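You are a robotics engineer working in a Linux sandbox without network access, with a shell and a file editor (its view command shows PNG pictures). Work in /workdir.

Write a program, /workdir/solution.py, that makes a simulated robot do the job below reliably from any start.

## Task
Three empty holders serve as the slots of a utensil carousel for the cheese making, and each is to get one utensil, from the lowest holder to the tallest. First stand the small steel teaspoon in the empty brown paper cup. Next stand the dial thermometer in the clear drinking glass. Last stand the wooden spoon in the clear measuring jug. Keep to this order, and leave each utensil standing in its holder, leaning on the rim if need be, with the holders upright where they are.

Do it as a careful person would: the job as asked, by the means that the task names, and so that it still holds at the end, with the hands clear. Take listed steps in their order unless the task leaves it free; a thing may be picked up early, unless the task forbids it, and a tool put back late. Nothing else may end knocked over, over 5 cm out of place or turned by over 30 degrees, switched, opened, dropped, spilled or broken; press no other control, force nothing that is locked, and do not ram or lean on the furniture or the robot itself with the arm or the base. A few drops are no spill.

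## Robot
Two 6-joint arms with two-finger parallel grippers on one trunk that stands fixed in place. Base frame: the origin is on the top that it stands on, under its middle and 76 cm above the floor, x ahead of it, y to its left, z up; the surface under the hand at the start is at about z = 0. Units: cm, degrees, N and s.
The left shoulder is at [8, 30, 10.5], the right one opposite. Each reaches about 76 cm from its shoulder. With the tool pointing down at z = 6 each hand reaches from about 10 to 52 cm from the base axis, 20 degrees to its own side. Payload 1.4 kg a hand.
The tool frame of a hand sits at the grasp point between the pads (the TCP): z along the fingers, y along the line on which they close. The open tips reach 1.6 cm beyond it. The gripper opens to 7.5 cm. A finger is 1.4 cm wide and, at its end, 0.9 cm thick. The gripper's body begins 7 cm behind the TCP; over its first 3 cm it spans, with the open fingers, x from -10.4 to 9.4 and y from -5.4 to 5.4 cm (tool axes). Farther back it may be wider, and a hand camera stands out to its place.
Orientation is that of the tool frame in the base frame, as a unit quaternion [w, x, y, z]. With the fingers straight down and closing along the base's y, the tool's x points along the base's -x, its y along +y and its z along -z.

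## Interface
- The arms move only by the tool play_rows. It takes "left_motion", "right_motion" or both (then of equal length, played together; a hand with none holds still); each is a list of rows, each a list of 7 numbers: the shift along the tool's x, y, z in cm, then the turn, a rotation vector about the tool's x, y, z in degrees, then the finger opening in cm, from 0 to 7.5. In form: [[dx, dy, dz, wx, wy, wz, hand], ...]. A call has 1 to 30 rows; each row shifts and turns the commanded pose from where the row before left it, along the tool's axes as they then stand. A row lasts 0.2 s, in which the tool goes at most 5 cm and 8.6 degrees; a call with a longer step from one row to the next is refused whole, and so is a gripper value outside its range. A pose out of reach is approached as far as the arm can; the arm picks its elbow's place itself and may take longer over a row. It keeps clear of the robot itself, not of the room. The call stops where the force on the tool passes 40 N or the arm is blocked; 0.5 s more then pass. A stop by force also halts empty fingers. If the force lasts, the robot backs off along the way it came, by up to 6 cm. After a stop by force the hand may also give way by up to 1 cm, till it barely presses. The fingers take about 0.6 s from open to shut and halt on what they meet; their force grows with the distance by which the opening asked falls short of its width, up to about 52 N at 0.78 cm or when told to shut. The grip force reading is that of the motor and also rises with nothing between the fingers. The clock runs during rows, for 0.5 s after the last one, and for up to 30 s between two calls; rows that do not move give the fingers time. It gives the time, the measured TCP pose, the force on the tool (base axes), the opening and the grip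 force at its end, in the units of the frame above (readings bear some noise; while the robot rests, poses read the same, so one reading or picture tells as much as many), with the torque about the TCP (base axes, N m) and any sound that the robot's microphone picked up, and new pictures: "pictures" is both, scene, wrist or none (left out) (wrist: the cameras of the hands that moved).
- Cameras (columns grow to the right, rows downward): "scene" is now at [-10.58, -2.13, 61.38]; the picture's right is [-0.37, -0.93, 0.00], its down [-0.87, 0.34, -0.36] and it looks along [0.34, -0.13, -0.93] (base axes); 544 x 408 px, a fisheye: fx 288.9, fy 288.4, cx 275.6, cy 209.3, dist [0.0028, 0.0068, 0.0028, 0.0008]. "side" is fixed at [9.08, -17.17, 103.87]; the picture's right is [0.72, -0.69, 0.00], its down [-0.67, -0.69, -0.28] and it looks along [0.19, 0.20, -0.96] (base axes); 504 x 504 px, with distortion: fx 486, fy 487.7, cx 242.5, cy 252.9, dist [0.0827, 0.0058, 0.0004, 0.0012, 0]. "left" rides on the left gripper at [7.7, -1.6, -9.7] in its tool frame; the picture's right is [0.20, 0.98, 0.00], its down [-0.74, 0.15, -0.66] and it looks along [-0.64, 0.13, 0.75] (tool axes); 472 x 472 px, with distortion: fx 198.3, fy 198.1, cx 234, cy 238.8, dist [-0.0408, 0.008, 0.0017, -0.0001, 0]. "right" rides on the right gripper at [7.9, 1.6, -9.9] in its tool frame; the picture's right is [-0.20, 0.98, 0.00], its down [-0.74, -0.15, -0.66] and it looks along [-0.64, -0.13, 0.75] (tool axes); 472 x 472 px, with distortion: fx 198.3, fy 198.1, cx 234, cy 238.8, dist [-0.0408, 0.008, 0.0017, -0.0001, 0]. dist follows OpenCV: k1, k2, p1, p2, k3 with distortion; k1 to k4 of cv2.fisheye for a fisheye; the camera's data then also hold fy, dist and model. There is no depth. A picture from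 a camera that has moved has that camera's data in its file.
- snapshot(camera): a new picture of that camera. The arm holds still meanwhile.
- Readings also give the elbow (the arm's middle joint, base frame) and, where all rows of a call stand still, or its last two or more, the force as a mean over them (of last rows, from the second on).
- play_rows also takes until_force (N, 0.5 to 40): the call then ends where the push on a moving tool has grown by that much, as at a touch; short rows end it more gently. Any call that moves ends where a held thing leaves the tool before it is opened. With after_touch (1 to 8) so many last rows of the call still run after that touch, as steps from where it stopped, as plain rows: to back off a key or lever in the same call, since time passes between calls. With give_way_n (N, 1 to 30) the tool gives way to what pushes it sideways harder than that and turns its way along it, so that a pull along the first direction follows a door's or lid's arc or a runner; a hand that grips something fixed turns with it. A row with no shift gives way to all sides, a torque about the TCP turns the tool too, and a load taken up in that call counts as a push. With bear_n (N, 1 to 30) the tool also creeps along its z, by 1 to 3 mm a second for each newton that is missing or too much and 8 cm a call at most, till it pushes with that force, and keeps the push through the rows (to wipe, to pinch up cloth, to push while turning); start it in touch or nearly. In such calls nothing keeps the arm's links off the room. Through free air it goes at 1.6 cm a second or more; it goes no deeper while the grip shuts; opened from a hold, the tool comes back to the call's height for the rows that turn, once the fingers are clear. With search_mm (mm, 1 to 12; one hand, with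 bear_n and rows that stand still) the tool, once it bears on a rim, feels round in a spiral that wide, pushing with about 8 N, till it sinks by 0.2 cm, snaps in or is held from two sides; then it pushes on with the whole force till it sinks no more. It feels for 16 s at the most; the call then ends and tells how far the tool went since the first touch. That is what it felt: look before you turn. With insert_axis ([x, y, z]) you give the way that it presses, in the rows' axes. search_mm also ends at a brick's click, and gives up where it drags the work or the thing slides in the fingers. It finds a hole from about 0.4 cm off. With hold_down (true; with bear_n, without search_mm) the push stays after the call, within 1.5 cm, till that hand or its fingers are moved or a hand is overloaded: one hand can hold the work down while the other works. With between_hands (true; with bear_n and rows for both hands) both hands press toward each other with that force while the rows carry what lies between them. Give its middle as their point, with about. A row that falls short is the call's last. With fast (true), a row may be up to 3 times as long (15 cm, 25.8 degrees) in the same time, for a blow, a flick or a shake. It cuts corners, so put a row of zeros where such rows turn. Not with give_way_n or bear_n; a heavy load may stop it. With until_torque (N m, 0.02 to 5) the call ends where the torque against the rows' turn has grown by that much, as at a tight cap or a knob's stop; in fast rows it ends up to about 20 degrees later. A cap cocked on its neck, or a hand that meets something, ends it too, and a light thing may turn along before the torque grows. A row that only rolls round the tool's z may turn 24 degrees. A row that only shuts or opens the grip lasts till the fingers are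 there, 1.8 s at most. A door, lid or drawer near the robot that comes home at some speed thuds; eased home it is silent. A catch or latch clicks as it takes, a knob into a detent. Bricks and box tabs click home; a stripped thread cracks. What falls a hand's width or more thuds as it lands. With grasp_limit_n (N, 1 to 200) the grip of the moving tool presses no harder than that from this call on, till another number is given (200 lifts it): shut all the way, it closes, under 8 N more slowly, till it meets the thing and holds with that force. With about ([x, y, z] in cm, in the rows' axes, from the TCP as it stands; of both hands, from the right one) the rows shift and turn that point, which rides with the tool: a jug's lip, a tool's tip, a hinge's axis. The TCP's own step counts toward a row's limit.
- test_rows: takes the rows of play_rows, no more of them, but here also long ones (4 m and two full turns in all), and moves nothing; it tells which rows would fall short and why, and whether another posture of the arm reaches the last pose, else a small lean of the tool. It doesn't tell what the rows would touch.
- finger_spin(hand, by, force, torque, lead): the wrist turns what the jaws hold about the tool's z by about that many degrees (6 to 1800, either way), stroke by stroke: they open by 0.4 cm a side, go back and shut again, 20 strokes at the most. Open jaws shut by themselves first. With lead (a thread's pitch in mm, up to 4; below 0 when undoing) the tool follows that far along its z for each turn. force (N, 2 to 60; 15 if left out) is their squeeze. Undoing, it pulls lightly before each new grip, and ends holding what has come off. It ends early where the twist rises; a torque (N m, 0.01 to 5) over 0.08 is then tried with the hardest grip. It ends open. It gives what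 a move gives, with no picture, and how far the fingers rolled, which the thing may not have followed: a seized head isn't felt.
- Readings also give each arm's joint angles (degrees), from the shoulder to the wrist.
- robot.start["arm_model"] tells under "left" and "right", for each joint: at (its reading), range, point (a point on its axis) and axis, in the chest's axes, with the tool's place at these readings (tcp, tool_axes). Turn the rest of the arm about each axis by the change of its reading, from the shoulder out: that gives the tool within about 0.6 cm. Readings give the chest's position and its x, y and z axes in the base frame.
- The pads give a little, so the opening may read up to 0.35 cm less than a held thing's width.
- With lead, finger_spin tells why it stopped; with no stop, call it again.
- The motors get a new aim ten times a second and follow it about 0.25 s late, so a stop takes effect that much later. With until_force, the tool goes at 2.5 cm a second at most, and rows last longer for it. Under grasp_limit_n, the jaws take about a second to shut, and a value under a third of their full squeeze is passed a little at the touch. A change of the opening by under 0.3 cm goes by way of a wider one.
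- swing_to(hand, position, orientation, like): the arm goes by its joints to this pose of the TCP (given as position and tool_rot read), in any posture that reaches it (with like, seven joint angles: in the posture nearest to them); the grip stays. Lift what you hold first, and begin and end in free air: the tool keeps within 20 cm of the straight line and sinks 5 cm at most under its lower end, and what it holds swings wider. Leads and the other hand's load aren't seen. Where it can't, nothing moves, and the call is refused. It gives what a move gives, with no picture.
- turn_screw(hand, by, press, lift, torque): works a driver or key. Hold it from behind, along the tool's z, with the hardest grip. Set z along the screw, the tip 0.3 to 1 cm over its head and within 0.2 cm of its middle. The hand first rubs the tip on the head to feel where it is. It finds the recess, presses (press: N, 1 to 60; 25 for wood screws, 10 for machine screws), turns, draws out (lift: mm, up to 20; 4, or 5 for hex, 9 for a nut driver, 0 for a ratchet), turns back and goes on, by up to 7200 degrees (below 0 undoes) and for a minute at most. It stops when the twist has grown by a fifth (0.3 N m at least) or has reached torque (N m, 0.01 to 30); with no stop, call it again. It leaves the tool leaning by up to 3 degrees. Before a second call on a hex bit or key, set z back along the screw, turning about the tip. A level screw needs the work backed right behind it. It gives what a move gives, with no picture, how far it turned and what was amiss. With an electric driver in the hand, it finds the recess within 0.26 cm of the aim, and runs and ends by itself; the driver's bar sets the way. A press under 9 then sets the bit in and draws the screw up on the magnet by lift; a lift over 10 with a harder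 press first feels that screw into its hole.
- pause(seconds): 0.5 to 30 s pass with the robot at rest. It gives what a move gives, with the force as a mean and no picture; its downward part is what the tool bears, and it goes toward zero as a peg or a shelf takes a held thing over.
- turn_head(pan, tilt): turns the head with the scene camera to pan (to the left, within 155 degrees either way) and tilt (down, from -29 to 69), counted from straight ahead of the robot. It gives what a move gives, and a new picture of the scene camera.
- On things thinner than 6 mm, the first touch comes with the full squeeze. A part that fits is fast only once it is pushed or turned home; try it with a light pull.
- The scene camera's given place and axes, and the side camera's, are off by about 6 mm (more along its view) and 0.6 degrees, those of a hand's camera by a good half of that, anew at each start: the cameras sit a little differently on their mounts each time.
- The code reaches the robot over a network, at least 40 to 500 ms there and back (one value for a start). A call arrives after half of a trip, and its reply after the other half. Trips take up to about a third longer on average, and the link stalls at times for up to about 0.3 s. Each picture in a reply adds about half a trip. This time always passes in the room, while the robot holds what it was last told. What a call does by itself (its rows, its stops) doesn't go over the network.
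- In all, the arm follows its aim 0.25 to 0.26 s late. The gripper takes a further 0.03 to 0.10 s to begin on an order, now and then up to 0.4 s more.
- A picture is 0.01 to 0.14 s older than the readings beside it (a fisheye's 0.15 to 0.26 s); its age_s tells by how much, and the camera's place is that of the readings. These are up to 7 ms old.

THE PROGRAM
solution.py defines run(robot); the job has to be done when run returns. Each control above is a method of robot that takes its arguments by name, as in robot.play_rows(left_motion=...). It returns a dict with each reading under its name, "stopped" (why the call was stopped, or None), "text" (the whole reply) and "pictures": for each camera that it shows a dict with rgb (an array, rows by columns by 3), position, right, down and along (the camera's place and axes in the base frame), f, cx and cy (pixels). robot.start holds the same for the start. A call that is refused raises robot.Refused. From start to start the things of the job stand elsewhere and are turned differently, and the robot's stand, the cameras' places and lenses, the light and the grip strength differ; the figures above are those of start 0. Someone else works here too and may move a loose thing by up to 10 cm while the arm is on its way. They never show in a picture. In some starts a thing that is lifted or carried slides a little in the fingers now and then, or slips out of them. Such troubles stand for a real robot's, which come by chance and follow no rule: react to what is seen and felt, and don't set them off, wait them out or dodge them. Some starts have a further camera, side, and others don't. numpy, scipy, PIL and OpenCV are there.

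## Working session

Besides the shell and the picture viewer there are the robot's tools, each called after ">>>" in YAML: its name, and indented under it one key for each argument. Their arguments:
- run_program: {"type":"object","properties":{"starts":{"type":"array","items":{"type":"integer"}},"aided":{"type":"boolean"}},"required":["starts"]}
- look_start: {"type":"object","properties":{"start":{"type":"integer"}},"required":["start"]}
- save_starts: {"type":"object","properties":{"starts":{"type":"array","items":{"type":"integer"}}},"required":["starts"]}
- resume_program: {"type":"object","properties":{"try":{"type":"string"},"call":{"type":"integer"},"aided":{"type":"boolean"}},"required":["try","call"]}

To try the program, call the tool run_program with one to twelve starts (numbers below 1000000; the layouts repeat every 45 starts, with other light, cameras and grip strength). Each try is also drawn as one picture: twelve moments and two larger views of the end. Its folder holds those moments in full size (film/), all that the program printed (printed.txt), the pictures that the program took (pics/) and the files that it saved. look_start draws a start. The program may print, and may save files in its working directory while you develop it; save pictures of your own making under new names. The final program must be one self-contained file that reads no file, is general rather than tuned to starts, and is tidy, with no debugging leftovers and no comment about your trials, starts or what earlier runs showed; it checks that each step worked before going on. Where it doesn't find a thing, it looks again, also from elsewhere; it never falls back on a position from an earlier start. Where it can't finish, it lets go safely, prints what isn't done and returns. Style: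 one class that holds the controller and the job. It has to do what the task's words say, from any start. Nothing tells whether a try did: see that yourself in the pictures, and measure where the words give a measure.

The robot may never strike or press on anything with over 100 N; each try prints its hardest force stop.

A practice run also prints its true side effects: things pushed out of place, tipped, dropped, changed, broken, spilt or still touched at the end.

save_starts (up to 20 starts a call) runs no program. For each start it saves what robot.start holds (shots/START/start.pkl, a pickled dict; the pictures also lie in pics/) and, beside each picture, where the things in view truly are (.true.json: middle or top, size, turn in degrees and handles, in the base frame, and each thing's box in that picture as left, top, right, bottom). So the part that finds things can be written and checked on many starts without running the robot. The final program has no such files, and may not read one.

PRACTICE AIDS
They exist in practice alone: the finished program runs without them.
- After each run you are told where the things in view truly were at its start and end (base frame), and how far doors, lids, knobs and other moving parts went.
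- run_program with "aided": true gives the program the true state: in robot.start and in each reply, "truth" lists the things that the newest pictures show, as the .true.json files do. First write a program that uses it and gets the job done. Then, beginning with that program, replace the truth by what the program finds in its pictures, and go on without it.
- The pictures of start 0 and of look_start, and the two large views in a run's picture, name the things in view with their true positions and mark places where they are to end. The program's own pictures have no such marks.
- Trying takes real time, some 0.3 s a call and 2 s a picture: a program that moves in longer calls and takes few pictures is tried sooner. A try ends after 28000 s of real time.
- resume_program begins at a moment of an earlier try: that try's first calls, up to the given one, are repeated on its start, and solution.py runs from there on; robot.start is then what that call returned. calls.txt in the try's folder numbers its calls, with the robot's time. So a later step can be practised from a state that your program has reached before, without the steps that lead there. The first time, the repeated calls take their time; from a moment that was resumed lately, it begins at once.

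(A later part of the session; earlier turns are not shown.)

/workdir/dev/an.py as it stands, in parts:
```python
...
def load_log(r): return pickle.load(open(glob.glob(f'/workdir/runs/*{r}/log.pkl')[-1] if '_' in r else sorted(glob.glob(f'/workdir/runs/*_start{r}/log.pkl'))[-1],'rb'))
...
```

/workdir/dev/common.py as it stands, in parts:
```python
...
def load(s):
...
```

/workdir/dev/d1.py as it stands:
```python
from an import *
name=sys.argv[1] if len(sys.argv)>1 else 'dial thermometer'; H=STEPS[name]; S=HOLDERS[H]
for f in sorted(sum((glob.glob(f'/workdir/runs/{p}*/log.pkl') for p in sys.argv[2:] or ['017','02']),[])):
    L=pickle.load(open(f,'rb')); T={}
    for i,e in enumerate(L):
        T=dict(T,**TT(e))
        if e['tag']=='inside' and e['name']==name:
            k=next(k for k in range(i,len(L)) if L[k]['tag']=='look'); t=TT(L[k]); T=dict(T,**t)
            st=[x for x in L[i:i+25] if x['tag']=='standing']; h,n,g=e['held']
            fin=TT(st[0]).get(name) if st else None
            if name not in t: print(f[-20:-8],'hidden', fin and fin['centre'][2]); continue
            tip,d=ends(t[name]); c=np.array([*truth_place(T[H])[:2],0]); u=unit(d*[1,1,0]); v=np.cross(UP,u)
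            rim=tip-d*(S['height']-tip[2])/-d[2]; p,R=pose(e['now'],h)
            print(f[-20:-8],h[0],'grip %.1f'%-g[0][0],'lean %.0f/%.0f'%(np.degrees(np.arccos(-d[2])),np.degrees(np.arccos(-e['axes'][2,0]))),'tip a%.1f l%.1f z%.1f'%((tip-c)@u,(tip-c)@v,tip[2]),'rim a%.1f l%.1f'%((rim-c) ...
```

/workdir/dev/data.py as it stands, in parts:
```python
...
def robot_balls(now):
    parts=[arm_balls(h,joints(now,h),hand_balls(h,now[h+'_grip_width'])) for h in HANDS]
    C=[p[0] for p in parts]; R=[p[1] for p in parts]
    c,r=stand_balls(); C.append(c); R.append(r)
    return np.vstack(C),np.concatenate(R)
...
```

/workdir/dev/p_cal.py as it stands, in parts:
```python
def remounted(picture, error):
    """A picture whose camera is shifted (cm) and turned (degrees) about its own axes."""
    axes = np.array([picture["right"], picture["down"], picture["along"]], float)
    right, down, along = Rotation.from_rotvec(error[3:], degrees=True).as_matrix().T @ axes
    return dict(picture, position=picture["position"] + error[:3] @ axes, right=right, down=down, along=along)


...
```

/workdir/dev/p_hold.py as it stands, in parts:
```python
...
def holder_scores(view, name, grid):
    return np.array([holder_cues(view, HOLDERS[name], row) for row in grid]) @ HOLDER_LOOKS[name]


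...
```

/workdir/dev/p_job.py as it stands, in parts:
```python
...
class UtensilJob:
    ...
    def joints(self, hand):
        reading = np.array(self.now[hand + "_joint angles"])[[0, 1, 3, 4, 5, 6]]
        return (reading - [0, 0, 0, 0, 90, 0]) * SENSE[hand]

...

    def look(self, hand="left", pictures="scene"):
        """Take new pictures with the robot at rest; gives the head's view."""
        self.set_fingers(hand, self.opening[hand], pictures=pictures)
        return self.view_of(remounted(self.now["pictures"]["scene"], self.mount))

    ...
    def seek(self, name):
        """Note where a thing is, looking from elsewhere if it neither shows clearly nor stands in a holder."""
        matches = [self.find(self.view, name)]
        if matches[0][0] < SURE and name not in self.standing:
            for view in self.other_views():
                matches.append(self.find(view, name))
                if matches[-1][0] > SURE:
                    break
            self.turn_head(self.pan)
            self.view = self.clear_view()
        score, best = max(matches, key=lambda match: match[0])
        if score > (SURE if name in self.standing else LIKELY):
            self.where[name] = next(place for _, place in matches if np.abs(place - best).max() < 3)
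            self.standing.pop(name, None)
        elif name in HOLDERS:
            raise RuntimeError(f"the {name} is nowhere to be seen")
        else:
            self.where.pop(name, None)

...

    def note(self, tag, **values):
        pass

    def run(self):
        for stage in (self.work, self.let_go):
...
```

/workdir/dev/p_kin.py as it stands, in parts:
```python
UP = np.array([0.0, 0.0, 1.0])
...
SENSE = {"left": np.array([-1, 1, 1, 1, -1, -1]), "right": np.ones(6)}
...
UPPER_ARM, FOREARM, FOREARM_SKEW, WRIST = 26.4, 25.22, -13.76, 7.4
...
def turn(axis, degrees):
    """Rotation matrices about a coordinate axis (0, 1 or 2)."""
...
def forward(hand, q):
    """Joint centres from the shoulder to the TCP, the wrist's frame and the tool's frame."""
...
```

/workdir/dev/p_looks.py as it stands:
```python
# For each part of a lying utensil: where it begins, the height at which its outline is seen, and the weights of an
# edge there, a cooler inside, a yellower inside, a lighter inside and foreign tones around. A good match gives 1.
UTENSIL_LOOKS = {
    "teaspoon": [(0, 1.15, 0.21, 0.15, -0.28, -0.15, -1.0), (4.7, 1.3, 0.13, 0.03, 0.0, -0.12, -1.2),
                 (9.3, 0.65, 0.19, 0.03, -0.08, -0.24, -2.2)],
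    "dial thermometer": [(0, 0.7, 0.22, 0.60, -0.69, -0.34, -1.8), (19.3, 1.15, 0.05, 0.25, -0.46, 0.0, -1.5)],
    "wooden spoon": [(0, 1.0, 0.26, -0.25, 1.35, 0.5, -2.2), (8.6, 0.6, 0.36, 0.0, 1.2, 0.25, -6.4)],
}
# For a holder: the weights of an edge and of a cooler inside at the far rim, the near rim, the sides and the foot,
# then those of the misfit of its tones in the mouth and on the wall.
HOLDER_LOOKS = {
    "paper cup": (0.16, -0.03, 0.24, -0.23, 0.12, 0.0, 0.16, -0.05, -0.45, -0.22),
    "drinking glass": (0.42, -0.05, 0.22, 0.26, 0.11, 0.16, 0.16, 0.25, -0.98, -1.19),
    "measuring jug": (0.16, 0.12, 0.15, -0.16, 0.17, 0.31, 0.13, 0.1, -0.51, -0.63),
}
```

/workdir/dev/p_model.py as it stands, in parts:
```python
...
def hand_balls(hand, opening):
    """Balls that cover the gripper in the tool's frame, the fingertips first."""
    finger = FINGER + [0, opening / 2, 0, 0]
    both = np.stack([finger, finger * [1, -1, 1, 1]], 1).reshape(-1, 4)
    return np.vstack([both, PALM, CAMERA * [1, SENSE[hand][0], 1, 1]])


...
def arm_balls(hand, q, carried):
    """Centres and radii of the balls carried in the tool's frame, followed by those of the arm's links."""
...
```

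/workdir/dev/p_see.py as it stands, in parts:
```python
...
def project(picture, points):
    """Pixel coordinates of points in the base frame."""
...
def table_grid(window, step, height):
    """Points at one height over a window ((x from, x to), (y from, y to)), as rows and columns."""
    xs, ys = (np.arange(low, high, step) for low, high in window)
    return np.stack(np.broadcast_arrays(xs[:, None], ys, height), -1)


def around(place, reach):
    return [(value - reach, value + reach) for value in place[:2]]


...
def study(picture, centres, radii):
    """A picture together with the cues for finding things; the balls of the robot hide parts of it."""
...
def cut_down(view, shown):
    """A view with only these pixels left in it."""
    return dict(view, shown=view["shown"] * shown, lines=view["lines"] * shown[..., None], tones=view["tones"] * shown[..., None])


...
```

```bash
cd /workdir/dev; export OMP_NUM_THREADS=1 OPENBLAS_NUM_THREADS=1; python an3.py 123 130 132 120 131 133 134 135 136 137 | sed -E 's/ f[0-9]+:[a-z]+0\.[0-9]+//g'; python d1.py "dial thermometer" 031; grep -c . /tmp/m2.txt; grep -E "Stop|NOWAY|Not" /tmp/m2.txt
```

```text
== 123
 27s c1.5 LU0.22
 57s c4.0 GRIP r teas w0.8 z0.1 i0.0 S3.4[-0.5,2]e1.0 S3.3[-0.4,-1]e0.8 IN-0.3 ST6.9
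 119s c3.4 GRIP r dial w0.22 z0.2 i0.7 S9.4[-0.2,1]e0.9 IN0.3 MISS1.6 ST9.2
 181s c0.9 GRIP l wood w1.02 z0.7 i0.4 S16.1[-0.7,3]e1.1 S16.5[-0.3,-0]e1.7 IN-0.0 ST16.7 {'come': 0.39, 'pick': 0.11, 'aim': 0.09, 'set_': 0.14}
== 130
 25s c0.2 GRIP l teas w0.62 z0.6 MISS1.3 ST0.1
 62s c0.4 GRIP l teas w0.59 z0.9 i0.0 S5.9[0.3,3]e0.3 IN-0.1 ST8.4
 115s c0.3 GRIP l dial w0.22 z-0.0 i0.1 S10.6[-1.6,0]e1.0 S10.1[-0.1,-1]e0.9 IN-1.3 ST15.3
 172s c1.2 ALARM163:come,drin0.47
 201s c1.2 ALARM181:come,drin0.47 GRIP l wood w1.06 z-0.0 i0.5 S14.6[-0.4,-1]e0.3 IN-0.0 ST14.3 {'come': 0.47, 'pick': 0.1, 'aim': 0.3, 'set_': 0.11}
== 132
 35s c0.3 GRIP l teas w0.48 z-0.4 i0.0 S4.8[0.8,-4]e0.8 ALARM49:aim,meas0.67 OFF56:woo i0.1 S4.5[0.4,-2]e0.3 IN-0.2 ST6.0
 108s c3.1 GRIP l dial w0.22 z0.5 i2.8 S10.0[0.1,-2]e1.2 S10.0[0.4,0]e1.3 IN0.5 ST5.0
 184s c1.5 GRIP l wood w1.04 z0.6 i1.2 S12.8[-0.9,-1]e3.6 S15.6[-3.1,-1]e0.8 i2.1 S15.8[-1.6,5]e1.6 i1.6 S14.4[-0.3,-1]e1.0 IN0.1 ST17.6 {'come': 0.43, 'pick': 0.21, 'aim': 0.67, 'set_': 0.15}
== 120
 91s c0.7 GRIP l teas w0.6 z-0.0 i0.0 S5.8[-0.2,1]e0.6 IN-0.1 ST5.1
 150s c4.8 GRIP l dial w0.22 z-0.1 i1.6 S15.8[0.3,-3]e0.4 IN-0.4 ST10.9
 215s c4.1 GRIP l wood w1.05 z-0.0 MISS3.5 ST-1.3
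 295s c4.9 GRIP l wood w1.04 z0.0 i4.8 ST-0.9
 337s c15.9 GRIP l wood w1.02 z0.2 ST-1.3
 402s c2.9 GRIP l wood w1.04 z-0.2 i2.2 S6.2[-0.2,-3]e0.7 S8.7[-0.4,-12]e1.6 i7.8 S8.6[0.3,5]e1.2 IN0.0 ST13.0 {'come': 0.23, 'pick': 0.08, 'aim': 0.1, 'set_': 0.1}
== 131
 24s c0.2 GRIP r teas w0.63 z0.0 i0.0 S4.3[-0.7,6]e0.4 S4.3[0.0,-2]e0.5 IN-0.0 ST6.9
 80s c6.8 GRIP l dial w0.23 z0.0 ST-1.0
 136s c0.6 GRIP r dial w0.24 z0.2 i0.4 S14.5[0.2,0]e0.4 IN-0.2 ST16.9
 192s c0.8 GRIP l wood w1.02 z0.1 i0.6 S17.3[-0.0,4]e0.5 S17.1[-0.1,0]e0.5 IN-0.0 ST14.8 {'come': 0.28, 'pick': 0.15, 'aim': 0.15, 'set_': 0.13}
== 133
 27s c0.3 GRIP r teas w0.61 z0.2 i0.0 S3.8[0.0,2]e0.3 IN-0.1 ST7.3
 88s c4.8 ALARM69:come,meas1.50
 108s c7.0 GRIP l dial w0.22 z0.3 ST-1.2
 177s c2.8 GRIP r dial w0.22 z0.4 i2.4 S8.4[-0.1,1]e0.8 S7.4[-0.1,0]e0.9 IN0.1 ST3.3
 251s c1.2 GRIP l wood w1.01 z0.1 i1.0 S17.4[-0.6,3]e0.7 S17.1[-0.2,-1]e0.4 IN-0.0 ST14.1 {'come': 1.5, 'pick': 0.11, 'aim': 0.08, 'set_': 0.15}
== 134
 26s c0.4 GRIP r teas w0.63 z0.1 i0.0 S2.7[-0.2,0]e0.4 IN-0.2 ST5.9
 81s c5.7 GRIP r dial w0.21 z-0.1 ST-1.1
 152s c0.8 GRIP r dial w0.23 z-0.1 i0.7 S8.5[-0.7,-5]e0.9 S9.6[-0.1,0]e0.8 IN1.0 ST12.5
 219s c1.2 GRIP r wood w1.08 z0.4 i1.0 S15.0[-1.5,-2]e0.9 S14.6[-0.2,0]e1.0 IN-0.1 ST8.5 {'come': 0.34, 'pick': 0.07, 'aim': 0.18, 'set_': 0.23}
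== 135
 29s c0.5 ALARM26:come,teas0.55
 59s c5.8 MISS2.5
 94s c7.3 GRIP r teas w0.57 z0.5 ST-0.0
 156s c0.2 GRIP l teas w0.63 z0.3 i0.0 S3.4[0.0,3]e0.2 IN-0.1 ST4.5
 218s c0.9 GRIP l dial w0.2 z0.1 i0.7 S11.8[-0.4,-1]e0.8 IN-0.8 ST17.2
 280s c1.2 GRIP l wood w1.07 z-0.1 i0.4 S17.4[-0.3,1]e0.6 S16.6[0.2,0]e0.7 IN-0.1 ST16.6 {'come': 0.55, 'pick': 0.07, 'aim': 0.29, 'set_': 0.18}
== 136
 26s c2.0 GRIP r teas w0.62 z0.1 i0.3 S4.4[0.2,3]e0.6 IN0.0 ST6.5
 79s c7.3 GRIP l dial w0.24 z0.0 MISS0.3 ST-0.3
 118s c6.7 GRIP l dial w0.25 z-0.1 MISS1.1 ST-0.3
 161s c7.6 GRIP l dial w0.24 z-0.0 ST-0.3
 218s c0.6 GRIP l dial w0.25 z-0.1 i0.4 S14.3[-0.2,-2]e0.8 IN-0.2 ST16.9
 277s c0.7 ALARM231:come,drin0.50
 296s c0.6 ALARM241:come,drin0.60
 314s c0.7 ALARM251:come,drin0.52 GRIP l wood w1.05 z0.5 MISS0.6 ST-1.5
 354s c1.2 ALARM282:come,drin0.49 GRIP l wood w1.05 z0.5 i0.9 S15.9[-0.9,3]e0.6 S15.6[-0.2,0]e0.8 IN0.1 ST15.5 {'come': 0.6, 'pick': 0.12, 'aim': 0.07, 'set_': 0.12}
== 137
 27s c5.7 GRIP l teas w0.55 z0.6 ST-0.0
 83s c0.2 GRIP r teas w0.69 z0.0 i0.0 S3.6[-0.3,5]e0.4 S3.8[-0.3,2]e0.3 IN-0.0 ST5.5
 139s c7.4 GRIP l dial w0.21 z0.1 i1.2 S12.9[-0.6,2]e0.5 IN-0.7 ST11.7
 198s c1.5 GRIP l wood w1.01 z0.0 i1.0 S16.1[-0.5,1]e0.5 IN0.1 ST14.7 {'come': 0.33, 'pick': 0.09, 'aim': 0.12, 'set_': 0.08}
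031_start120 l grip 13.4 lean 32/31 tip a3.1 l-0.5 z1.2 rim a-3.1 l-0.5 yz 0.04 zz -0.34 dz -0.4 end 11.2
031_start123 r grip 16.0 lean 27/33 tip a1.9 l1.7 z0.8 rim a-3.4 l1.7 yz -0.23 zz -0.24 dz 0.3 end 11.2
031_start130 l grip 19.0 lean 30/31 tip a2.6 l0.1 z0.9 rim a-3.2 l0.1 yz 0.13 zz -0.49 dz -1.3 end 11.2
031_start131 r grip 17.1 lean 23/31 tip a1.5 l-0.6 z0.6 rim a-3.1 l-0.6 yz 0.39 zz -0.31 dz -0.2 end 11.2
031_start132 l grip 17.0 lean 18/31 tip a0.8 l-0.4 z0.2 rim a-2.8 l-0.4 yz -0.58 zz -0.35 dz 0.5 end 11.1
031_start133 r grip 18.0 lean 21/31 tip a0.8 l-0.0 z0.1 rim a-3.4 l-0.0 yz 0.54 zz -0.45 dz 0.1 end 11.0
031_start134 r grip 18.1 lean 27/31 tip a1.2 l0.7 z2.3 rim a-3.3 l0.7 yz 0.33 zz -0.44 dz 1.0 end 11.2
031_start135 l grip 17.7 lean 23/31 tip a1.6 l-0.2 z0.3 rim a-3.0 l-0.2 yz -0.38 zz -0.35 dz -0.8 end 11.1
031_start136 l grip 17.5 lean 21/31 tip a1.6 l-0.4 z0.6 rim a-2.6 l-0.4 yz -0.35 zz -0.34 dz -0.2 end 11.1
031_start137 l grip 17.9 lean 23/31 tip a1.1 l0.0 z0.1 rim a-3.7 l0.0 yz -0.52 zz -0.13 dz -0.7 end 11.1
59
1005 m5 8s  | c0.5 l9 | cinf  Stopped: no hand can bring the dial thermometer into the drinking glass.
Not don
1011 m4 31s  | cinf  Stopped: no hand can bring the teaspoon into the paper cup.
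Not done: the teaspo
```

```bash
cd /workdir/dev; cat > build.sh <<'EOF'
#!/bin/bash
cd /workdir/dev; cat p_head.py p_kin.py p_model.py p_looks.py p_see.py p_find.py p_hold.py p_cal.py p_job.py > /workdir/solution.py
if [ "$1" = dev ]; then cat p_dev.py >> /workdir/solution.py; else
python - <<'PY'
import re
s=open('/workdir/solution.py').read()
s=re.sub(r'^ *self\.note\(.*\)\n','',s,flags=re.M).replace('    def note(self, tag, **values):\n        pass\n\n','')
assert 'note(' not in s
open('/workdir/solution.py','w').write(s)
PY
fi
python -m pyflakes /workdir/solution.py 2>/dev/null; python -c "import ast;ast.parse(open('/workdir/solution.py').read())"; wc -l /workdir/solution.py
EOF
./build.sh; python an.py 136 79 220; python an.py 120 215 410 | sed -E 's/ (pap|dri|mea|tea|dia) [0-9.-]+(\([0-9.]+\))?//g'; grep -E "Stop|NOWAY" /tmp/m2.txt
```

```text
1282 /workdir/solution.py

67 90 come_d sh0.00,0.04,0.08,0.01 s0.3/0
70 94 come_d sh0.01,0.06,0.16,0.01 lu 1.22 a0.7 l0.8 y-1 s0.2/0
74 98 come_d sh0.00,0.07,0.18,-0.03 lu 1.09 a0.9 l-0.3 y0 s0.1/0 s0.1/0 T!1.5/0
80 104 pick_u sh-0.07 GRIP l dial w0.24 d[-0.5  0.2  0. ] s!0.3/0 s0.2/0
90 118 clear_ pap 0.96(0.3) dri 0.81(0.4) mea 0.95(0.3) STAND -0.3 az-9/83.0 z[0.0, 1.2] woo 1.01(0.8) dia 1.09(0.3) tea 0.37 | c6.7 (2.9 0.1 7.0)
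99 133 come_d sh0.00,0.03,0.07,0.01 s0.2/0
102 137 come_d sh0.01,0.03,0.06,0.01 lu 1.49 a0.1 l0.8 y-1 s0.1/0
106 141 come_d sh0.02,0.05,0.22,0.00 lu 1.50 a0.0 l-0.3 y0 s0.2/0 s0.2/0 T!1.6/0
112 148 pick_u sh0.01 GRIP l dial w0.25 d[-1.1  0.1 -0.1] s!1.1/3 s0.1/0
121 161 clear_ pap 0.97(0.3) dri 0.82(0.4) mea 0.94(0.3) STAND -0.3 az-9/82.0 z[0.0, 1.2] woo 1.03(0.8) dia 1.23(0.0) tea 0.37 | c7.6 (3.8 0.1 10.8)
130 175 come_d sh0.00,0.03,0.03,-0.02 s0.4/0
133 179 come_d sh0.03,0.05,0.10,-0.03 lu 1.59 a-0.4 l0.4 y-1 s0.1/1
137 183 come_d sh0.03,0.05,0.09,0.04 lu 1.63 a-0.3 l-0.3 y0 s0.1/0 s0.1/1 T!1.6/1
143 189 pick_u sh-0.02 GRIP l dial w0.24 d[-1. -0. -0.] s0.9/2 s0.2/0
153 199 come_d w0.24 tiperr [-0.7 -1.   3.3] sh0.00,0.07,0.09 s0.3/1
158 202 come_d w0.24 tiperr [-0.3 -0.2  2.3] sh0.01,0.05,0.07 s0.2/1
163 205 come_d w0.24 tiperr [-0.4 -0.1  2.1] sh0.02,0.03,0.10 s0.4/1 T!1.7/1 s0.2/2
172 218 clear_ pap 0.97(0.3) dri 0.81(0.4) mea 0.94(0.3) STAND -0.3 az-9/60.0 z[0.0, 1.2] woo 1.02(0.8) dia 1.14(0.3) tea 0.35 | c0.6 (0.0 0.1 0.6)

138 229 come_d sh0.04,0.04,0.07,0.00 s0.3/0
141 234 come_d sh0.11,0.02,0.03,0.00 lu 0.90 a-1.1 l-0.9 y-2 s0.2/0
145 238 come_d sh0.05,0.05,0.09,-0.01 lu 0.84 a-0.4 l0.2 y-1 s0.2/1 s0.1/0 T!1.6/0
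151 245 pick_u sh0.00 GRIP l wood w1.05 d[-0.2  0.3 -0. ] s0.7/1 s!3.5/7
161 258 clear_ STAND -1.3 az29/-148.0 z[-0.5, 2.1] woo 0.64
167 266 other_ woo 0.61
169 270 other_ woo 0.59
171 278 other_ woo 0.58
173 286 other_ woo 0.54 woo 0.95(0.8)
176 295 clear_ | c4.9 (0.0 2.7 4.9)
180 304 come_d sh0.02,0.06,0.06,-0.00 s0.2/0
183 309 come_d sh0.03,0.05,0.06,-0.00 lu 0.84 a-0.5 l-0.8 y-1 s0.1/0
187 313 come_d sh0.03,0.07,0.10,0.00 lu 0.74 a-0.1 l0.2 y0 s0.2/0 s0.1/0 T!1.6/0
193 320 pick_u sh-0.01 GRIP l wood w1.04 d[-0.4  0.7  0. ] s0.7/2 s0.1/1 i4.8
205 337 clear_ STAND -0.9 az7/-160.0 z[-0.6, 5.2] woo 0.81(0.6) | c15.9 (9.6 2.7 inf)
214 355 come_d sh0.09,0.07,0.04,0.06 s0.5/1
217 359 come_d sh0.04,0.04,0.02,0.04 lu 0.87 a-2.1 l0.1 y-3 s0.2/1
221 364 come_d sh0.12,0.06,0.06,0.03 lu 0.79 a-1.7 l0.3 y0 s0.1/0 s0.1/0 T!1.8/0
227 371 pick_u sh0.02 GRIP l wood w1.02 d[0.1 0.2 0.2] s0.4/0 s0.2/1
237 382 come_d w1.01 tiperr [ 0.2 -0.8  0.6] sh0.01,0.23,0.13 s0.2/0
242 386 come_d w1.01 tiperr [ 0.2 -0.7  0.7] sh0.02,0.17,0.10 s0.1/0
247 389 come_d w1.01 tiperr [ 0.1 -0.7  0.6] sh0.07,0.21,0.07 s0.1/0 T!1.8/0 s0.1/0
256 402 clear_ STAND -1.3 az38/-88.0 z[0.0, 1.6] woo 1.00(0.7) | c2.9 (0.0 2.7 2.9)
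1005 m5 8s  | c0.5 l9 | cinf  Stopped: no hand can bring the dial thermometer into the drinking glass.
1011 m4 31s  | cinf  Stopped: no hand can bring the teaspoon into the paper cup.
```

>>> run_program:
  starts: [138,139]

```text
start 138: the program ran to its end; ended at 218 s after 91 calls; force stops 0; side effects: none; picture: runs/032_start138/film.png
truly, at the start (base frame, cm): teaspoon middle [21.8, -7.5, 0.7], turned 105.0 degrees; paper cup middle [35.5, -20.0, 4.0], turned -179.0 degrees; dial thermometer middle [38.5, -0.4, 0.6], turned -90.0 degrees; drinking glass middle [48.9, -3.3, 5.6], turned -13.0 degrees; wooden spoon middle [27.0, 22.3, 0.8], turned 88.0 degrees; measuring jug middle [50.0, 17.1, 7.3], turned 93.0 degrees; paper cup of salt middle [38.1, -34.7, 4.0], turned 10.0 degrees; dough scraper middle [52.7, -27.4, 0.6], turned 90.0 degrees; ricotta basket middle [52.0, 38.5, 3.6], turned -90.0 degrees; dough scraper middle [51.1, -23.2, 0.9], turned -93.0 degrees; hob plus button middle [45.6, -52.7, 3.8], slid to -0.0 (shut 0.0, open 0.2); steel dish middle [32.7, -51.5, 1.6], turned -90.0 degrees; hob minus button middle [49.6, -52.7, 3.8], slid to -0.0 (shut 0.0, open 0.2); ladle middle [31.5, 62.0, 4.4], turned -88.0 degrees; ricotta basket middle [65.0, 39.0, 3.6], turned -73.0 degrees; egg middle [71.1, -36.5, 3.3], turned 23.0 degrees
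truly, at the end (base frame, cm): teaspoon middle [35.2, -21.2, 5.6], turned 58.0 degrees; paper cup middle [35.5, -20.0, 4.0], turned -179.0 degrees; dial thermometer middle [61.1, -9.6, 11.2], turned 154.0 degrees; drinking glass middle [57.5, -8.1, 5.6], turned -15.0 degrees; wooden spoon middle [50.1, 11.1, 12.5], turned 100.0 degrees; measuring jug middle [50.0, 17.1, 7.3], turned 93.0 degrees
truly, parts that move: hob plus button slides from 0 (shut) to 2 (open) mm: -0 at the start, -0 to -0 on the way, -0 at the end; hob minus button slides from 0 (shut) to 2 (open) mm: -0 at the start, -0 to -0 on the way, -0 at the end; hob power button slides from 0 (shut) to 2 (open) mm: -0 at the start, -0 to -0 on the way, -0 at the end; dial turns from 0 (shut) to 355 (open) degrees: 0 at the start, 0 to 0 on the way, 0 at the end

start 139: the program ran to its end; ended at 443 s after 188 calls; force stops 0; side effects: none; picture: runs/032_start139/film.png
truly, at the start (base frame, cm): teaspoon middle [15.7, -22.3, 0.7], turned 172.0 degrees; paper cup middle [32.0, -18.0, 4.0], turned -90.0 degrees; dial thermometer middle [33.5, -0.4, 0.6], turned -90.0 degrees; drinking glass middle [43.7, -4.2, 5.6], turned 162.0 degrees; wooden spoon middle [21.2, 7.4, 0.8], turned -69.0 degrees; measuring jug middle [43.0, 13.5, 7.3], turned -90.0 degrees; paper cup of salt middle [33.1, -34.7, 4.0], turned 10.0 degrees; ricotta basket middle [47.0, 38.5, 3.6], turned -90.0 degrees; dough scraper middle [47.7, -27.4, 0.6], turned 90.0 degrees; dough scraper middle [46.1, -23.2, 0.9], turned -93.0 degrees; ricotta basket middle [60.0, 39.0, 3.6], turned -73.0 degrees; hob plus button middle [40.6, -52.7, 3.8], slid to -0.0 (shut 0.0, open 0.2); hob minus button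 middle [44.6, -52.7, 3.8], slid to -0.0 (shut 0.0, open 0.2); steel dish middle [27.7, -51.5, 1.6], turned -90.0 degrees; egg middle [66.1, -36.5, 3.3], turned 23.0 degrees; ladle middle [26.5, 62.0, 4.4], turned -88.0 degrees
truly, at the end (base frame, cm): teaspoon middle [32.7, -16.9, 5.6], turned -145.0 degrees; paper cup middle [32.0, -18.0, 4.0], turned -90.0 degrees; dial thermometer middle [46.8, -2.7, 11.2], turned -155.0 degrees; drinking glass middle [43.3, -4.4, 5.6], turned 163.0 degrees; wooden spoon middle [43.1, 19.4, 12.5], turned -85.0 degrees; measuring jug middle [43.0, 13.5, 7.3], turned -90.0 degrees
truly, parts that move: hob plus button slides from 0 (shut) to 2 (open) mm: -0 at the start, -0 to -0 on the way, -0 at the end; hob minus button slides from 0 (shut) to 2 (open) mm: -0 at the start, -0 to -0 on the way, -0 at the end; hob power button slides from 0 (shut) to 2 (open) mm: -0 at the start, -0 to -0 on the way, -0 at the end
```

View /workdir/runs/032_start139/film.png

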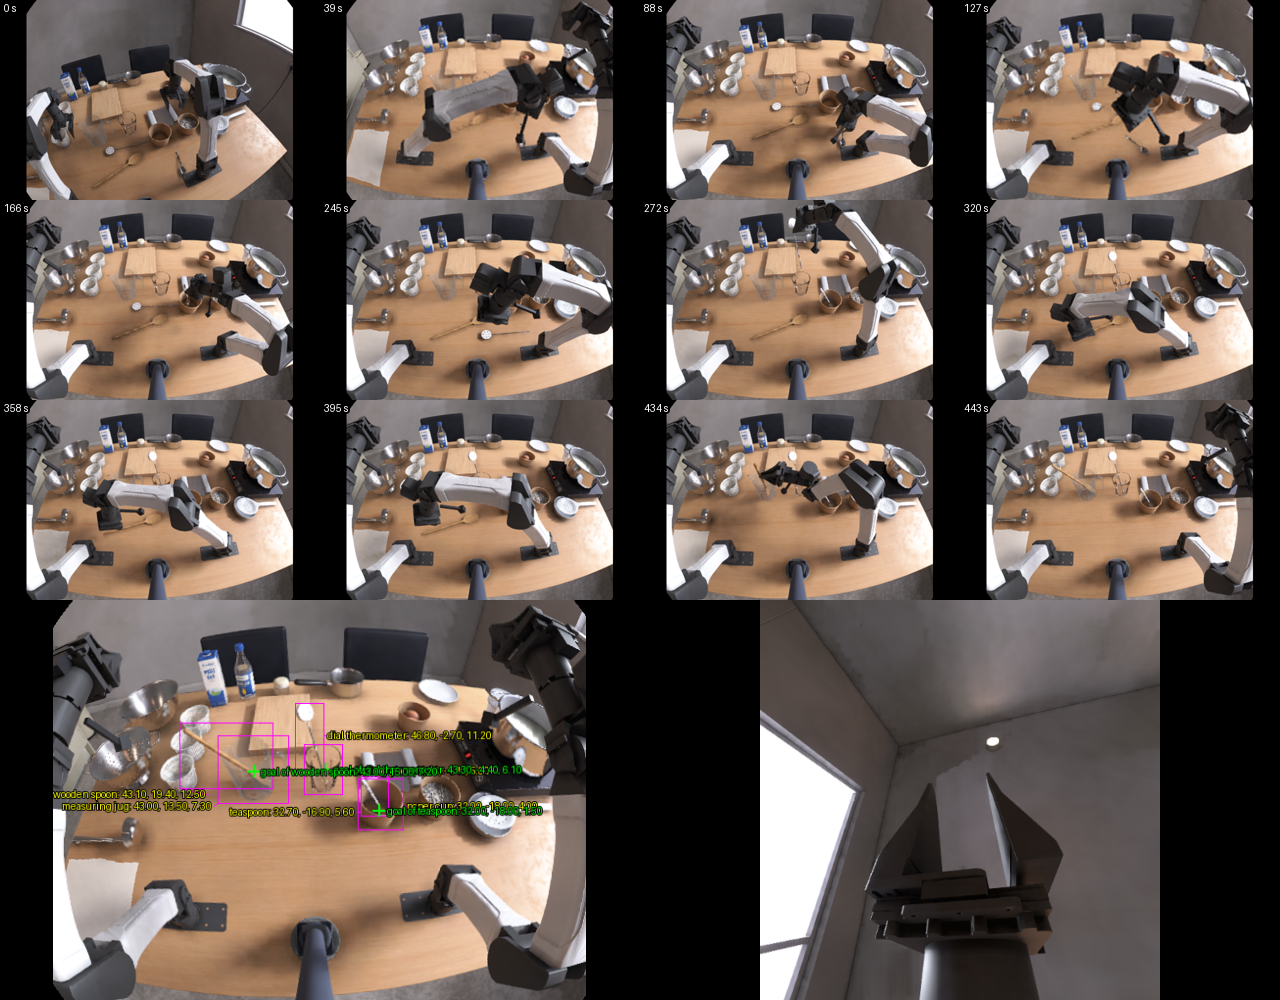

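```bash
cd /workdir/dev; cp ../solution.py ../good_032.py; cat ../runs/032_start139/calls.txt | awk '{print}' | cut -c1-110 | sed -n '1,12p'; python - <<'EOF'
from an import *
L=load_log('120')
for i in list(range(150,160))+list(range(192,204)):
    e=L[i]; n=e['now']; print(i,e['tag'],n['clock'],n['left_position'],n['left_grip_width'],n['left_grip_force'],n['left_contact_force'],n.get('stopped'),{k:v for k,v in n.items() if 'sound' in k})
print(L[199]['now'].keys())
EOF
```

```text
1 1.8 s play_rows
2 5.4 s play_rows
3 7.3 s play_rows
4 11.0 s play_rows
5 12.5 s turn_head
6 13.3 s play_rows
7 14.4 s play_rows
8 23.4 s turn_head
9 24.3 s play_rows
10 38.8 s play_rows
11 39.6 s play_rows
12 43.5 s play_rows
150 slide 244.3 [21.44, 50.89, 1.83] 4.02 0.2 [0.5, 0.5, 1.8] stopped in row 6 (left hand): the force on the tool changed by as much as was asked; the commanded pose now lies on the row's line, as far along as the tool got {}
151 look 245.2 [21.44, 50.89, 1.83] 4.02 0.1 [0.6, -0.2, 1.2] None {}
152 shifts 245.2 [21.44, 50.89, 1.83] 4.02 0.1 [0.6, -0.2, 1.2] None {}
153 fingers 248.1 [21.27, 51.22, 1.69] 1.05 53.8 [0.0, 1.1, 7.4] None {}
154 gripped 248.1 [21.27, 51.22, 1.69] 1.05 53.8 [0.0, 1.1, 7.4] None {}
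155 carry 249.6 [21.85, 51.11, 5.13] 1.05 54.0 [2.0, 1.3, -2.8] None {}
156 slide 249.6 [21.85, 51.11, 5.13] 1.05 54.0 [2.0, 1.3, -2.8] None {}
157 release 251.7 [21.81, 50.98, 15.05] 0.02 39.9 [0.4, 0.5, 0.8] stopped in row 8 (left hand): the held thing left the tool; the commanded pose is now the measured one {}
158 fingers 252.9 [21.8, 50.94, 15.0] 3.99 0.1 [1.1, 1.4, 0.9] None {}
159 carry 252.9 [21.8, 50.94, 15.0] 3.99 0.1 [1.1, 1.4, 0.9] None {}
192 slide 319.3 [22.82, 51.4, 1.73] 3.99 0.0 [-0.6, -1.5, 1.8] stopped in row 6 (left hand): the force on the tool changed by as much as was asked; the commanded pose now lies on the row's line, as far along as the tool got {}
193 look 320.2 [22.82, 51.4, 1.73] 3.99 0.1 [-0.4, -0.7, 2.5] None {}
194 shifts 320.2 [22.82, 51.4, 1.73] 3.99 0.1 [-0.4, -0.7, 2.5] None {}
195 fingers 323.2 [22.52, 52.06, 1.61] 1.04 54.4 [1.1, 3.9, 8.6] None {}
196 gripped 323.2 [22.52, 52.06, 1.61] 1.04 54.4 [1.1, 3.9, 8.6] None {}
197 carry 324.7 [23.4, 51.16, 5.12] 1.04 53.5 [0.7, 0.6, -1.7] None {}
198 slide 324.7 [23.4, 51.16, 5.12] 1.04 53.5 [0.7, 0.6, -1.7] None {}
199 carry 326.9 [23.37, 51.08, 18.6] 1.04 54.1 [0.1, -1.1, -2.8] None {}
200 slide 326.9 [23.37, 51.08, 18.6] 1.04 54.1 [0.1, -1.1, -2.8] None {}
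201 insertion 326.9 [23.37, 51.08, 18.6] 1.04 54.1 [0.1, -1.1, -2.8] None {}
202 release 332.5 [38.8, 56.99, 41.72] 0.01 41.8 [-0.1, 2.4, 1.7] stopped in row 22 (left hand): the held thing left the tool; the commanded pose is now the measured one {}
203 fingers 333.6 [38.8, 57.0, 41.57] 4.0 0.0 [0.3, 0.1, -0.6] None {}
dict_keys(['stopped', 'clock', 'left_position', 'left_tool_rot', 'left_contact_force', 'left_ft_torque', 'left_grip_width', 'left_grip_force', 'left_joint angles', 'left_elbow', 'right_position', 'right_tool_rot', 'right_contact_force', 'right_ft_torque', 'right_grip_width', 'right_grip_force', 'right_joint angles', 'right_elbow', "left joints allow a turn about the tool's z of", 'chest position', 'chest axes', 'head pan, tilt', 'truth'])
```

```bash
cd /workdir/dev; export OMP_NUM_THREADS=1 OPENBLAS_NUM_THREADS=1; cat > q1.py <<'EOF'
from an import *
def view(e): return study(remounted(e['pictures']['scene'],e['mount']),*robot_balls(e['now']))
ims=[]
for a in sys.argv[1:]:
    r,i=a.split(':'); L=load_log(r); i=int(i); sh=L[i]; name=sh['names'][np.argmax(sh['shifts'])]
    k=max(j for j in range(i) if L[j]['tag']=='look'); j=max(j for j in range(i) if L[j]['tag']=='look' and L[j]['caller']=='clear_view')
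    A,B=view(L[j]),view(L[k]); A,B=cut_down(A,B['shown']),cut_down(B,A['shown']); place=L[k]['where'][name]
    grid=table_grid(around(place,11.25),0.45,0.); old,new=holder_scores(A,name,grid),holder_scores(B,name,grid)
    there=np.linalg.norm(grid-place,axis=-1)<1.5; g=(new-maximum_filter(old,5)); m=np.unravel_index(g.argmax(),g.shape)
    print(a,name,'gone %.2f'%(old-maximum_filter(new,5))[there].max(),'appeared %.2f'%g.max(),'at',grid[m]-place,'new %.2f old %.2f'%(new[m],old[m]),'there old %.2f new %.2f'%(old[there].max(),new[there].max()))
    c=np.int32(project(A,place+5*UP)); row=[]
    for V in (A,B):
        im=(V['rgb']*(0.6+0.4*V['shown'][...,None])).astype(np.uint8); im=np.pad(im,((80,80),(80,80),(0,0)))[c[1]:c[1]+160,c[0]:c[0]+160]
        row.append(cv2.resize(im,None,fx=2.4,fy=2.4))
    ims.append(np.hstack(row))
if len(ims)%2: ims.append(ims[0]*0)
cv2.imwrite('/tmp/q1.png',np.vstack([np.hstack(ims[k:k+2]) for k in range(0,len(ims),2)])[...,::-1])
EOF
python q1.py 136:241 130:163 132:49 133:69
```

```text
136:241 drinking glass gone 0.40 appeared 0.20 at [-10.8   8.1   0. ] new 0.16 old -0.09 there old 0.59 new 0.19
130:163 drinking glass gone 0.17 appeared 0.30 at [0.  6.3 0. ] new 0.21 old -0.10 there old 0.71 new 0.54
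132:49 measuring jug gone 0.34 appeared 0.33 at [-11.2   1.4   0. ] new 0.08 old -0.28 there old 0.74 new 0.40
133:69 measuring jug gone 0.91 appeared 0.59 at [ 4.5 -6.3  0. ] new 0.41 old -0.26 there old 0.67 new -0.24
```

View /tmp/q1.png

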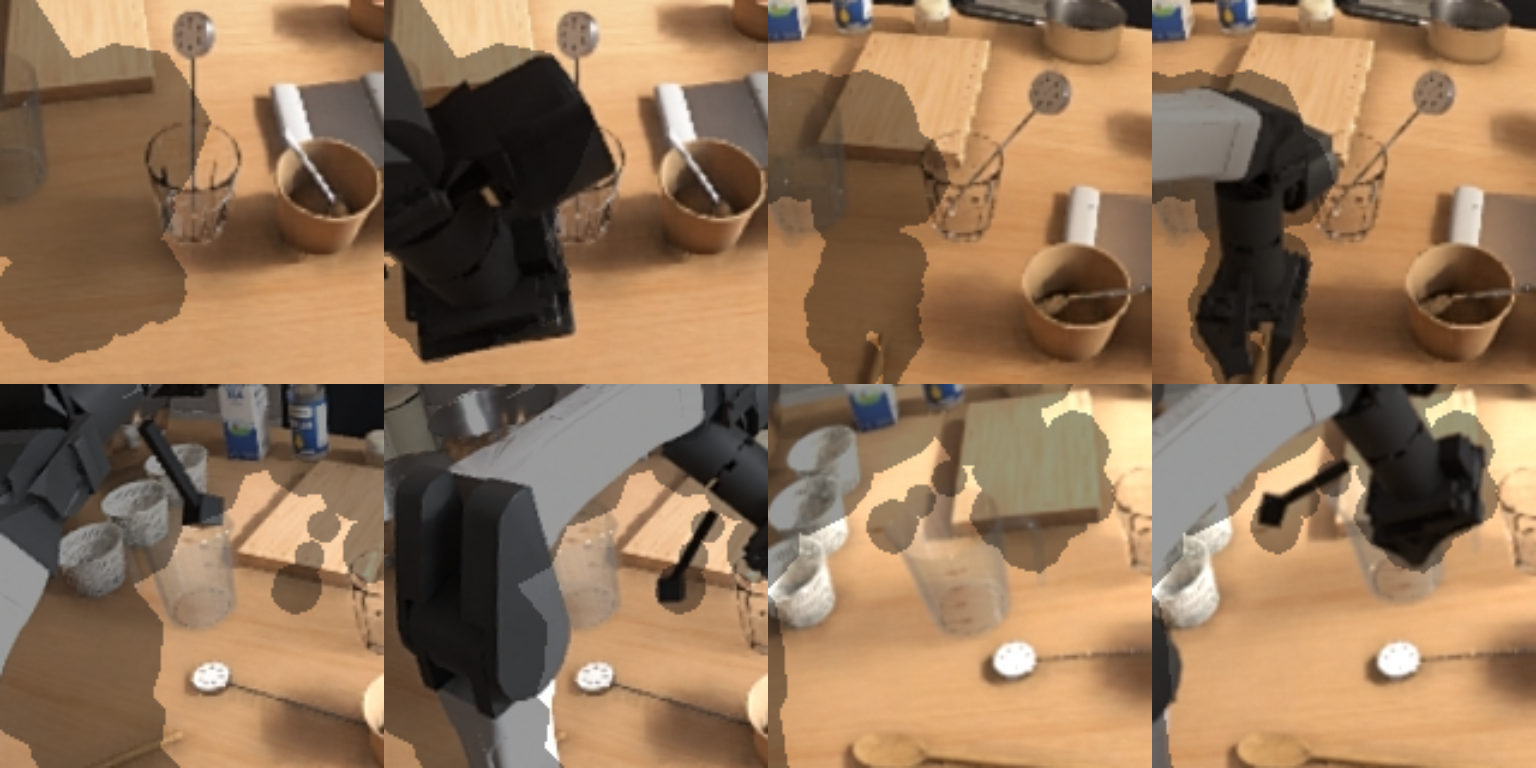

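```bash
cd /workdir/dev; export OMP_NUM_THREADS=1 OPENBLAS_NUM_THREADS=1; cat > q2.py <<'EOF'
from an import *
from multiprocessing import Pool
def view(e): return study(remounted(e['pictures']['scene'],e['mount']),*robot_balls(e['now']))
def one(f):
    L=pickle.load(open(f,'rb')); out=[]; A=None; T={}
    for i,e in enumerate(L):
        if e['tag']!='look': continue
        if e['caller']=='clear_view': A=view(e); continue
        if e['caller'] not in('come_down','aim','set_in') or A is None or i%2: continue
        B=view(e); h=e['hand']; q=joints(e['now'],h)
        c,r=arm_balls(h,q,hand_balls(h,e['now'][h+'_grip_width']))
        d=B['logs']-A['logs']; warm=B['logs'][...,0]-B['logs'][...,2]; wa=A['logs'][...,0]-A['logs'][...,2]
        m=(A['shown']*B['shown']>0)&(wa>0.35)&(warm<0.45*wa)
        m=cv2.morphologyEx(np.uint8(m),cv2.MORPH_OPEN,np.ones((3,3)))
        ys,xs=np.nonzero(m)
        if not len(ys): continue
        u=np.c_[(xs-B['cx']+.5)/B['f'],(ys-B['cy']+.5)/B['f']]; th=np.linalg.norm(u,axis=1); 
        k=B['dist']; t=th.copy()
        for _ in range(5): t=th/(1+k[0]*t**2+k[1]*t**4+k[2]*t**6+k[3]*t**8)
        D=np.c_[u/th[:,None]*np.sin(t)[:,None],np.cos(t)]@np.array([B['right'],B['down'],B['along']])
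        al=(c-B['position'])@D.T; near=B['position']+al[...,None]*D; off=near-c[:,None]; ex=np.linalg.norm(off,axis=-1)-r[:,None]
        b=ex.argmin(0); n=np.arange(len(b)); _,W,Tl=forward(h,q)
        fore=turn(2,q[0])@turn(1,q[1]+q[2]+FOREARM_SKEW); up=turn(2,q[0])@turn(1,q[1])
        for bb in np.unique(b):
            s=n[(b==bb)&(ex[b,n]<3)]
            if len(s)<6: continue
            j=s[np.argmax(ex[bb,s])]; li=bb-(len(c)-11)
            F=Tl if li<0 else W if li<3 else fore if li<7 else up
            out.append((li,ex[bb,j],*(off[bb,j]@F*[1,SENSE[h][0],1])))
    return out
with Pool(2) as p: R=np.array(sum(p.map(one,glob.glob('/workdir/runs/031*/log.pkl')+glob.glob('/workdir/runs/024*/log.pkl')),[]))
np.save('/tmp/q2.npy',R)
for li in np.unique(R[:,0]):
    s=R[R[:,0]==li]
    if len(s)>8:
        top=s[s[:,1]>np.percentile(s[:,1],70)]
        print(int(li),len(s),np.percentile(s[:,1],[50,80,95]),top[np.linspace(0,len(top)-1,4).astype(int),2:].round(1).tolist())
EOF
time python q2.py
```

```text
-10 13 [0.6 0.8 0.9] [[-0.1, 3.1, 1.2], [-2.2, -1.9, -1.5], [-2.6, -1.3, -1.6], [-2.8, -2.2, 0.6]]
-9 20 [0.8 2.3 3. ] [[-0.9, 3.5, 4.1], [-3.5, 2.2, 3.6], [1.7, 3.6, 2.3], [-0.4, 3.9, 3.8]]
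-3 11 [1.4 2.5 3. ] [[-2.8, 3.0, 3.0], [-2.8, 3.0, 3.0], [-0.8, 4.1, 2.9], [1.6, 4.1, 1.4]]
-2 26 [0.6 0.7 1.4] [[0.6, -3.9, 0.5], [-1.6, 0.5, 0.8], [-1.6, 0.4, 0.8], [1.6, -1.5, -1.4]]
-1 30 [0.6 0.8 1.1] [[1.5, -1.1, -1.6], [1.7, -0.9, -1.6], [1.2, 1.5, 0.5], [1.9, -0.9, -1.0]]
1 69 [0.8 1.1 1.4] [[-3.2, 3.8, 1.9], [-3.8, 3.6, 0.8], [-2.6, -3.2, -3.9], [-3.6, 3.9, 0.7]]
2 15 [1.1 1.4 2.1] [[3.9, 3.7, 2.3], [-5.9, 1.1, -1.5], [-1.3, 5.8, -1.2], [-4.0, -3.7, -3.4]]
3 20 [1.1 1.5 2.4] [[-6.2, -2.9, 0.2], [-6.7, -2.3, -1.3], [2.9, 4.2, -2.6], [-6.3, -2.8, -0.2]]
4 18 [0.7 1.4 1.8] [[3.3, 4.6, 1.6], [3.2, 4.8, -2.3], [3.1, 5.3, 0.3], [-6.5, -2.3, -0.3]]
5 38 [0.8 1.2 1.8] [[-5.3, -2.1, -0.8], [-3.8, -3.4, -1.7], [4.7, 3.3, -0.9], [-6.7, -1.0, 3.1]]
6 26 [0.9 1.2 2.7] [[-6.3, -2.4, -2.0], [-3.9, -3.2, 4.1], [0.4, 5.8, 1.9], [-3.8, -3.9, -5.9]]
7 42 [0.8 1.4 1.8] [[5.3, 4.3, -2.6], [6.0, 4.0, -1.0], [3.0, 5.2, 3.2], [3.8, 6.0, 0.3]]
8 22 [0.7 1.  1.4] [[3.4, 3.6, 1.7], [5.3, 1.9, 0.2], [4.4, 2.8, 0.5], [3.4, 4.2, 1.9]]
10 26 [0.8 0.9 1.3] [[0.7, 4.6, -2.8], [4.8, -0.6, -2.2], [1.6, 4.5, -2.0], [1.1, 4.7, -3.0]]
real	0m18.519s
user	0m32.067s
sys	0m2.578s
```

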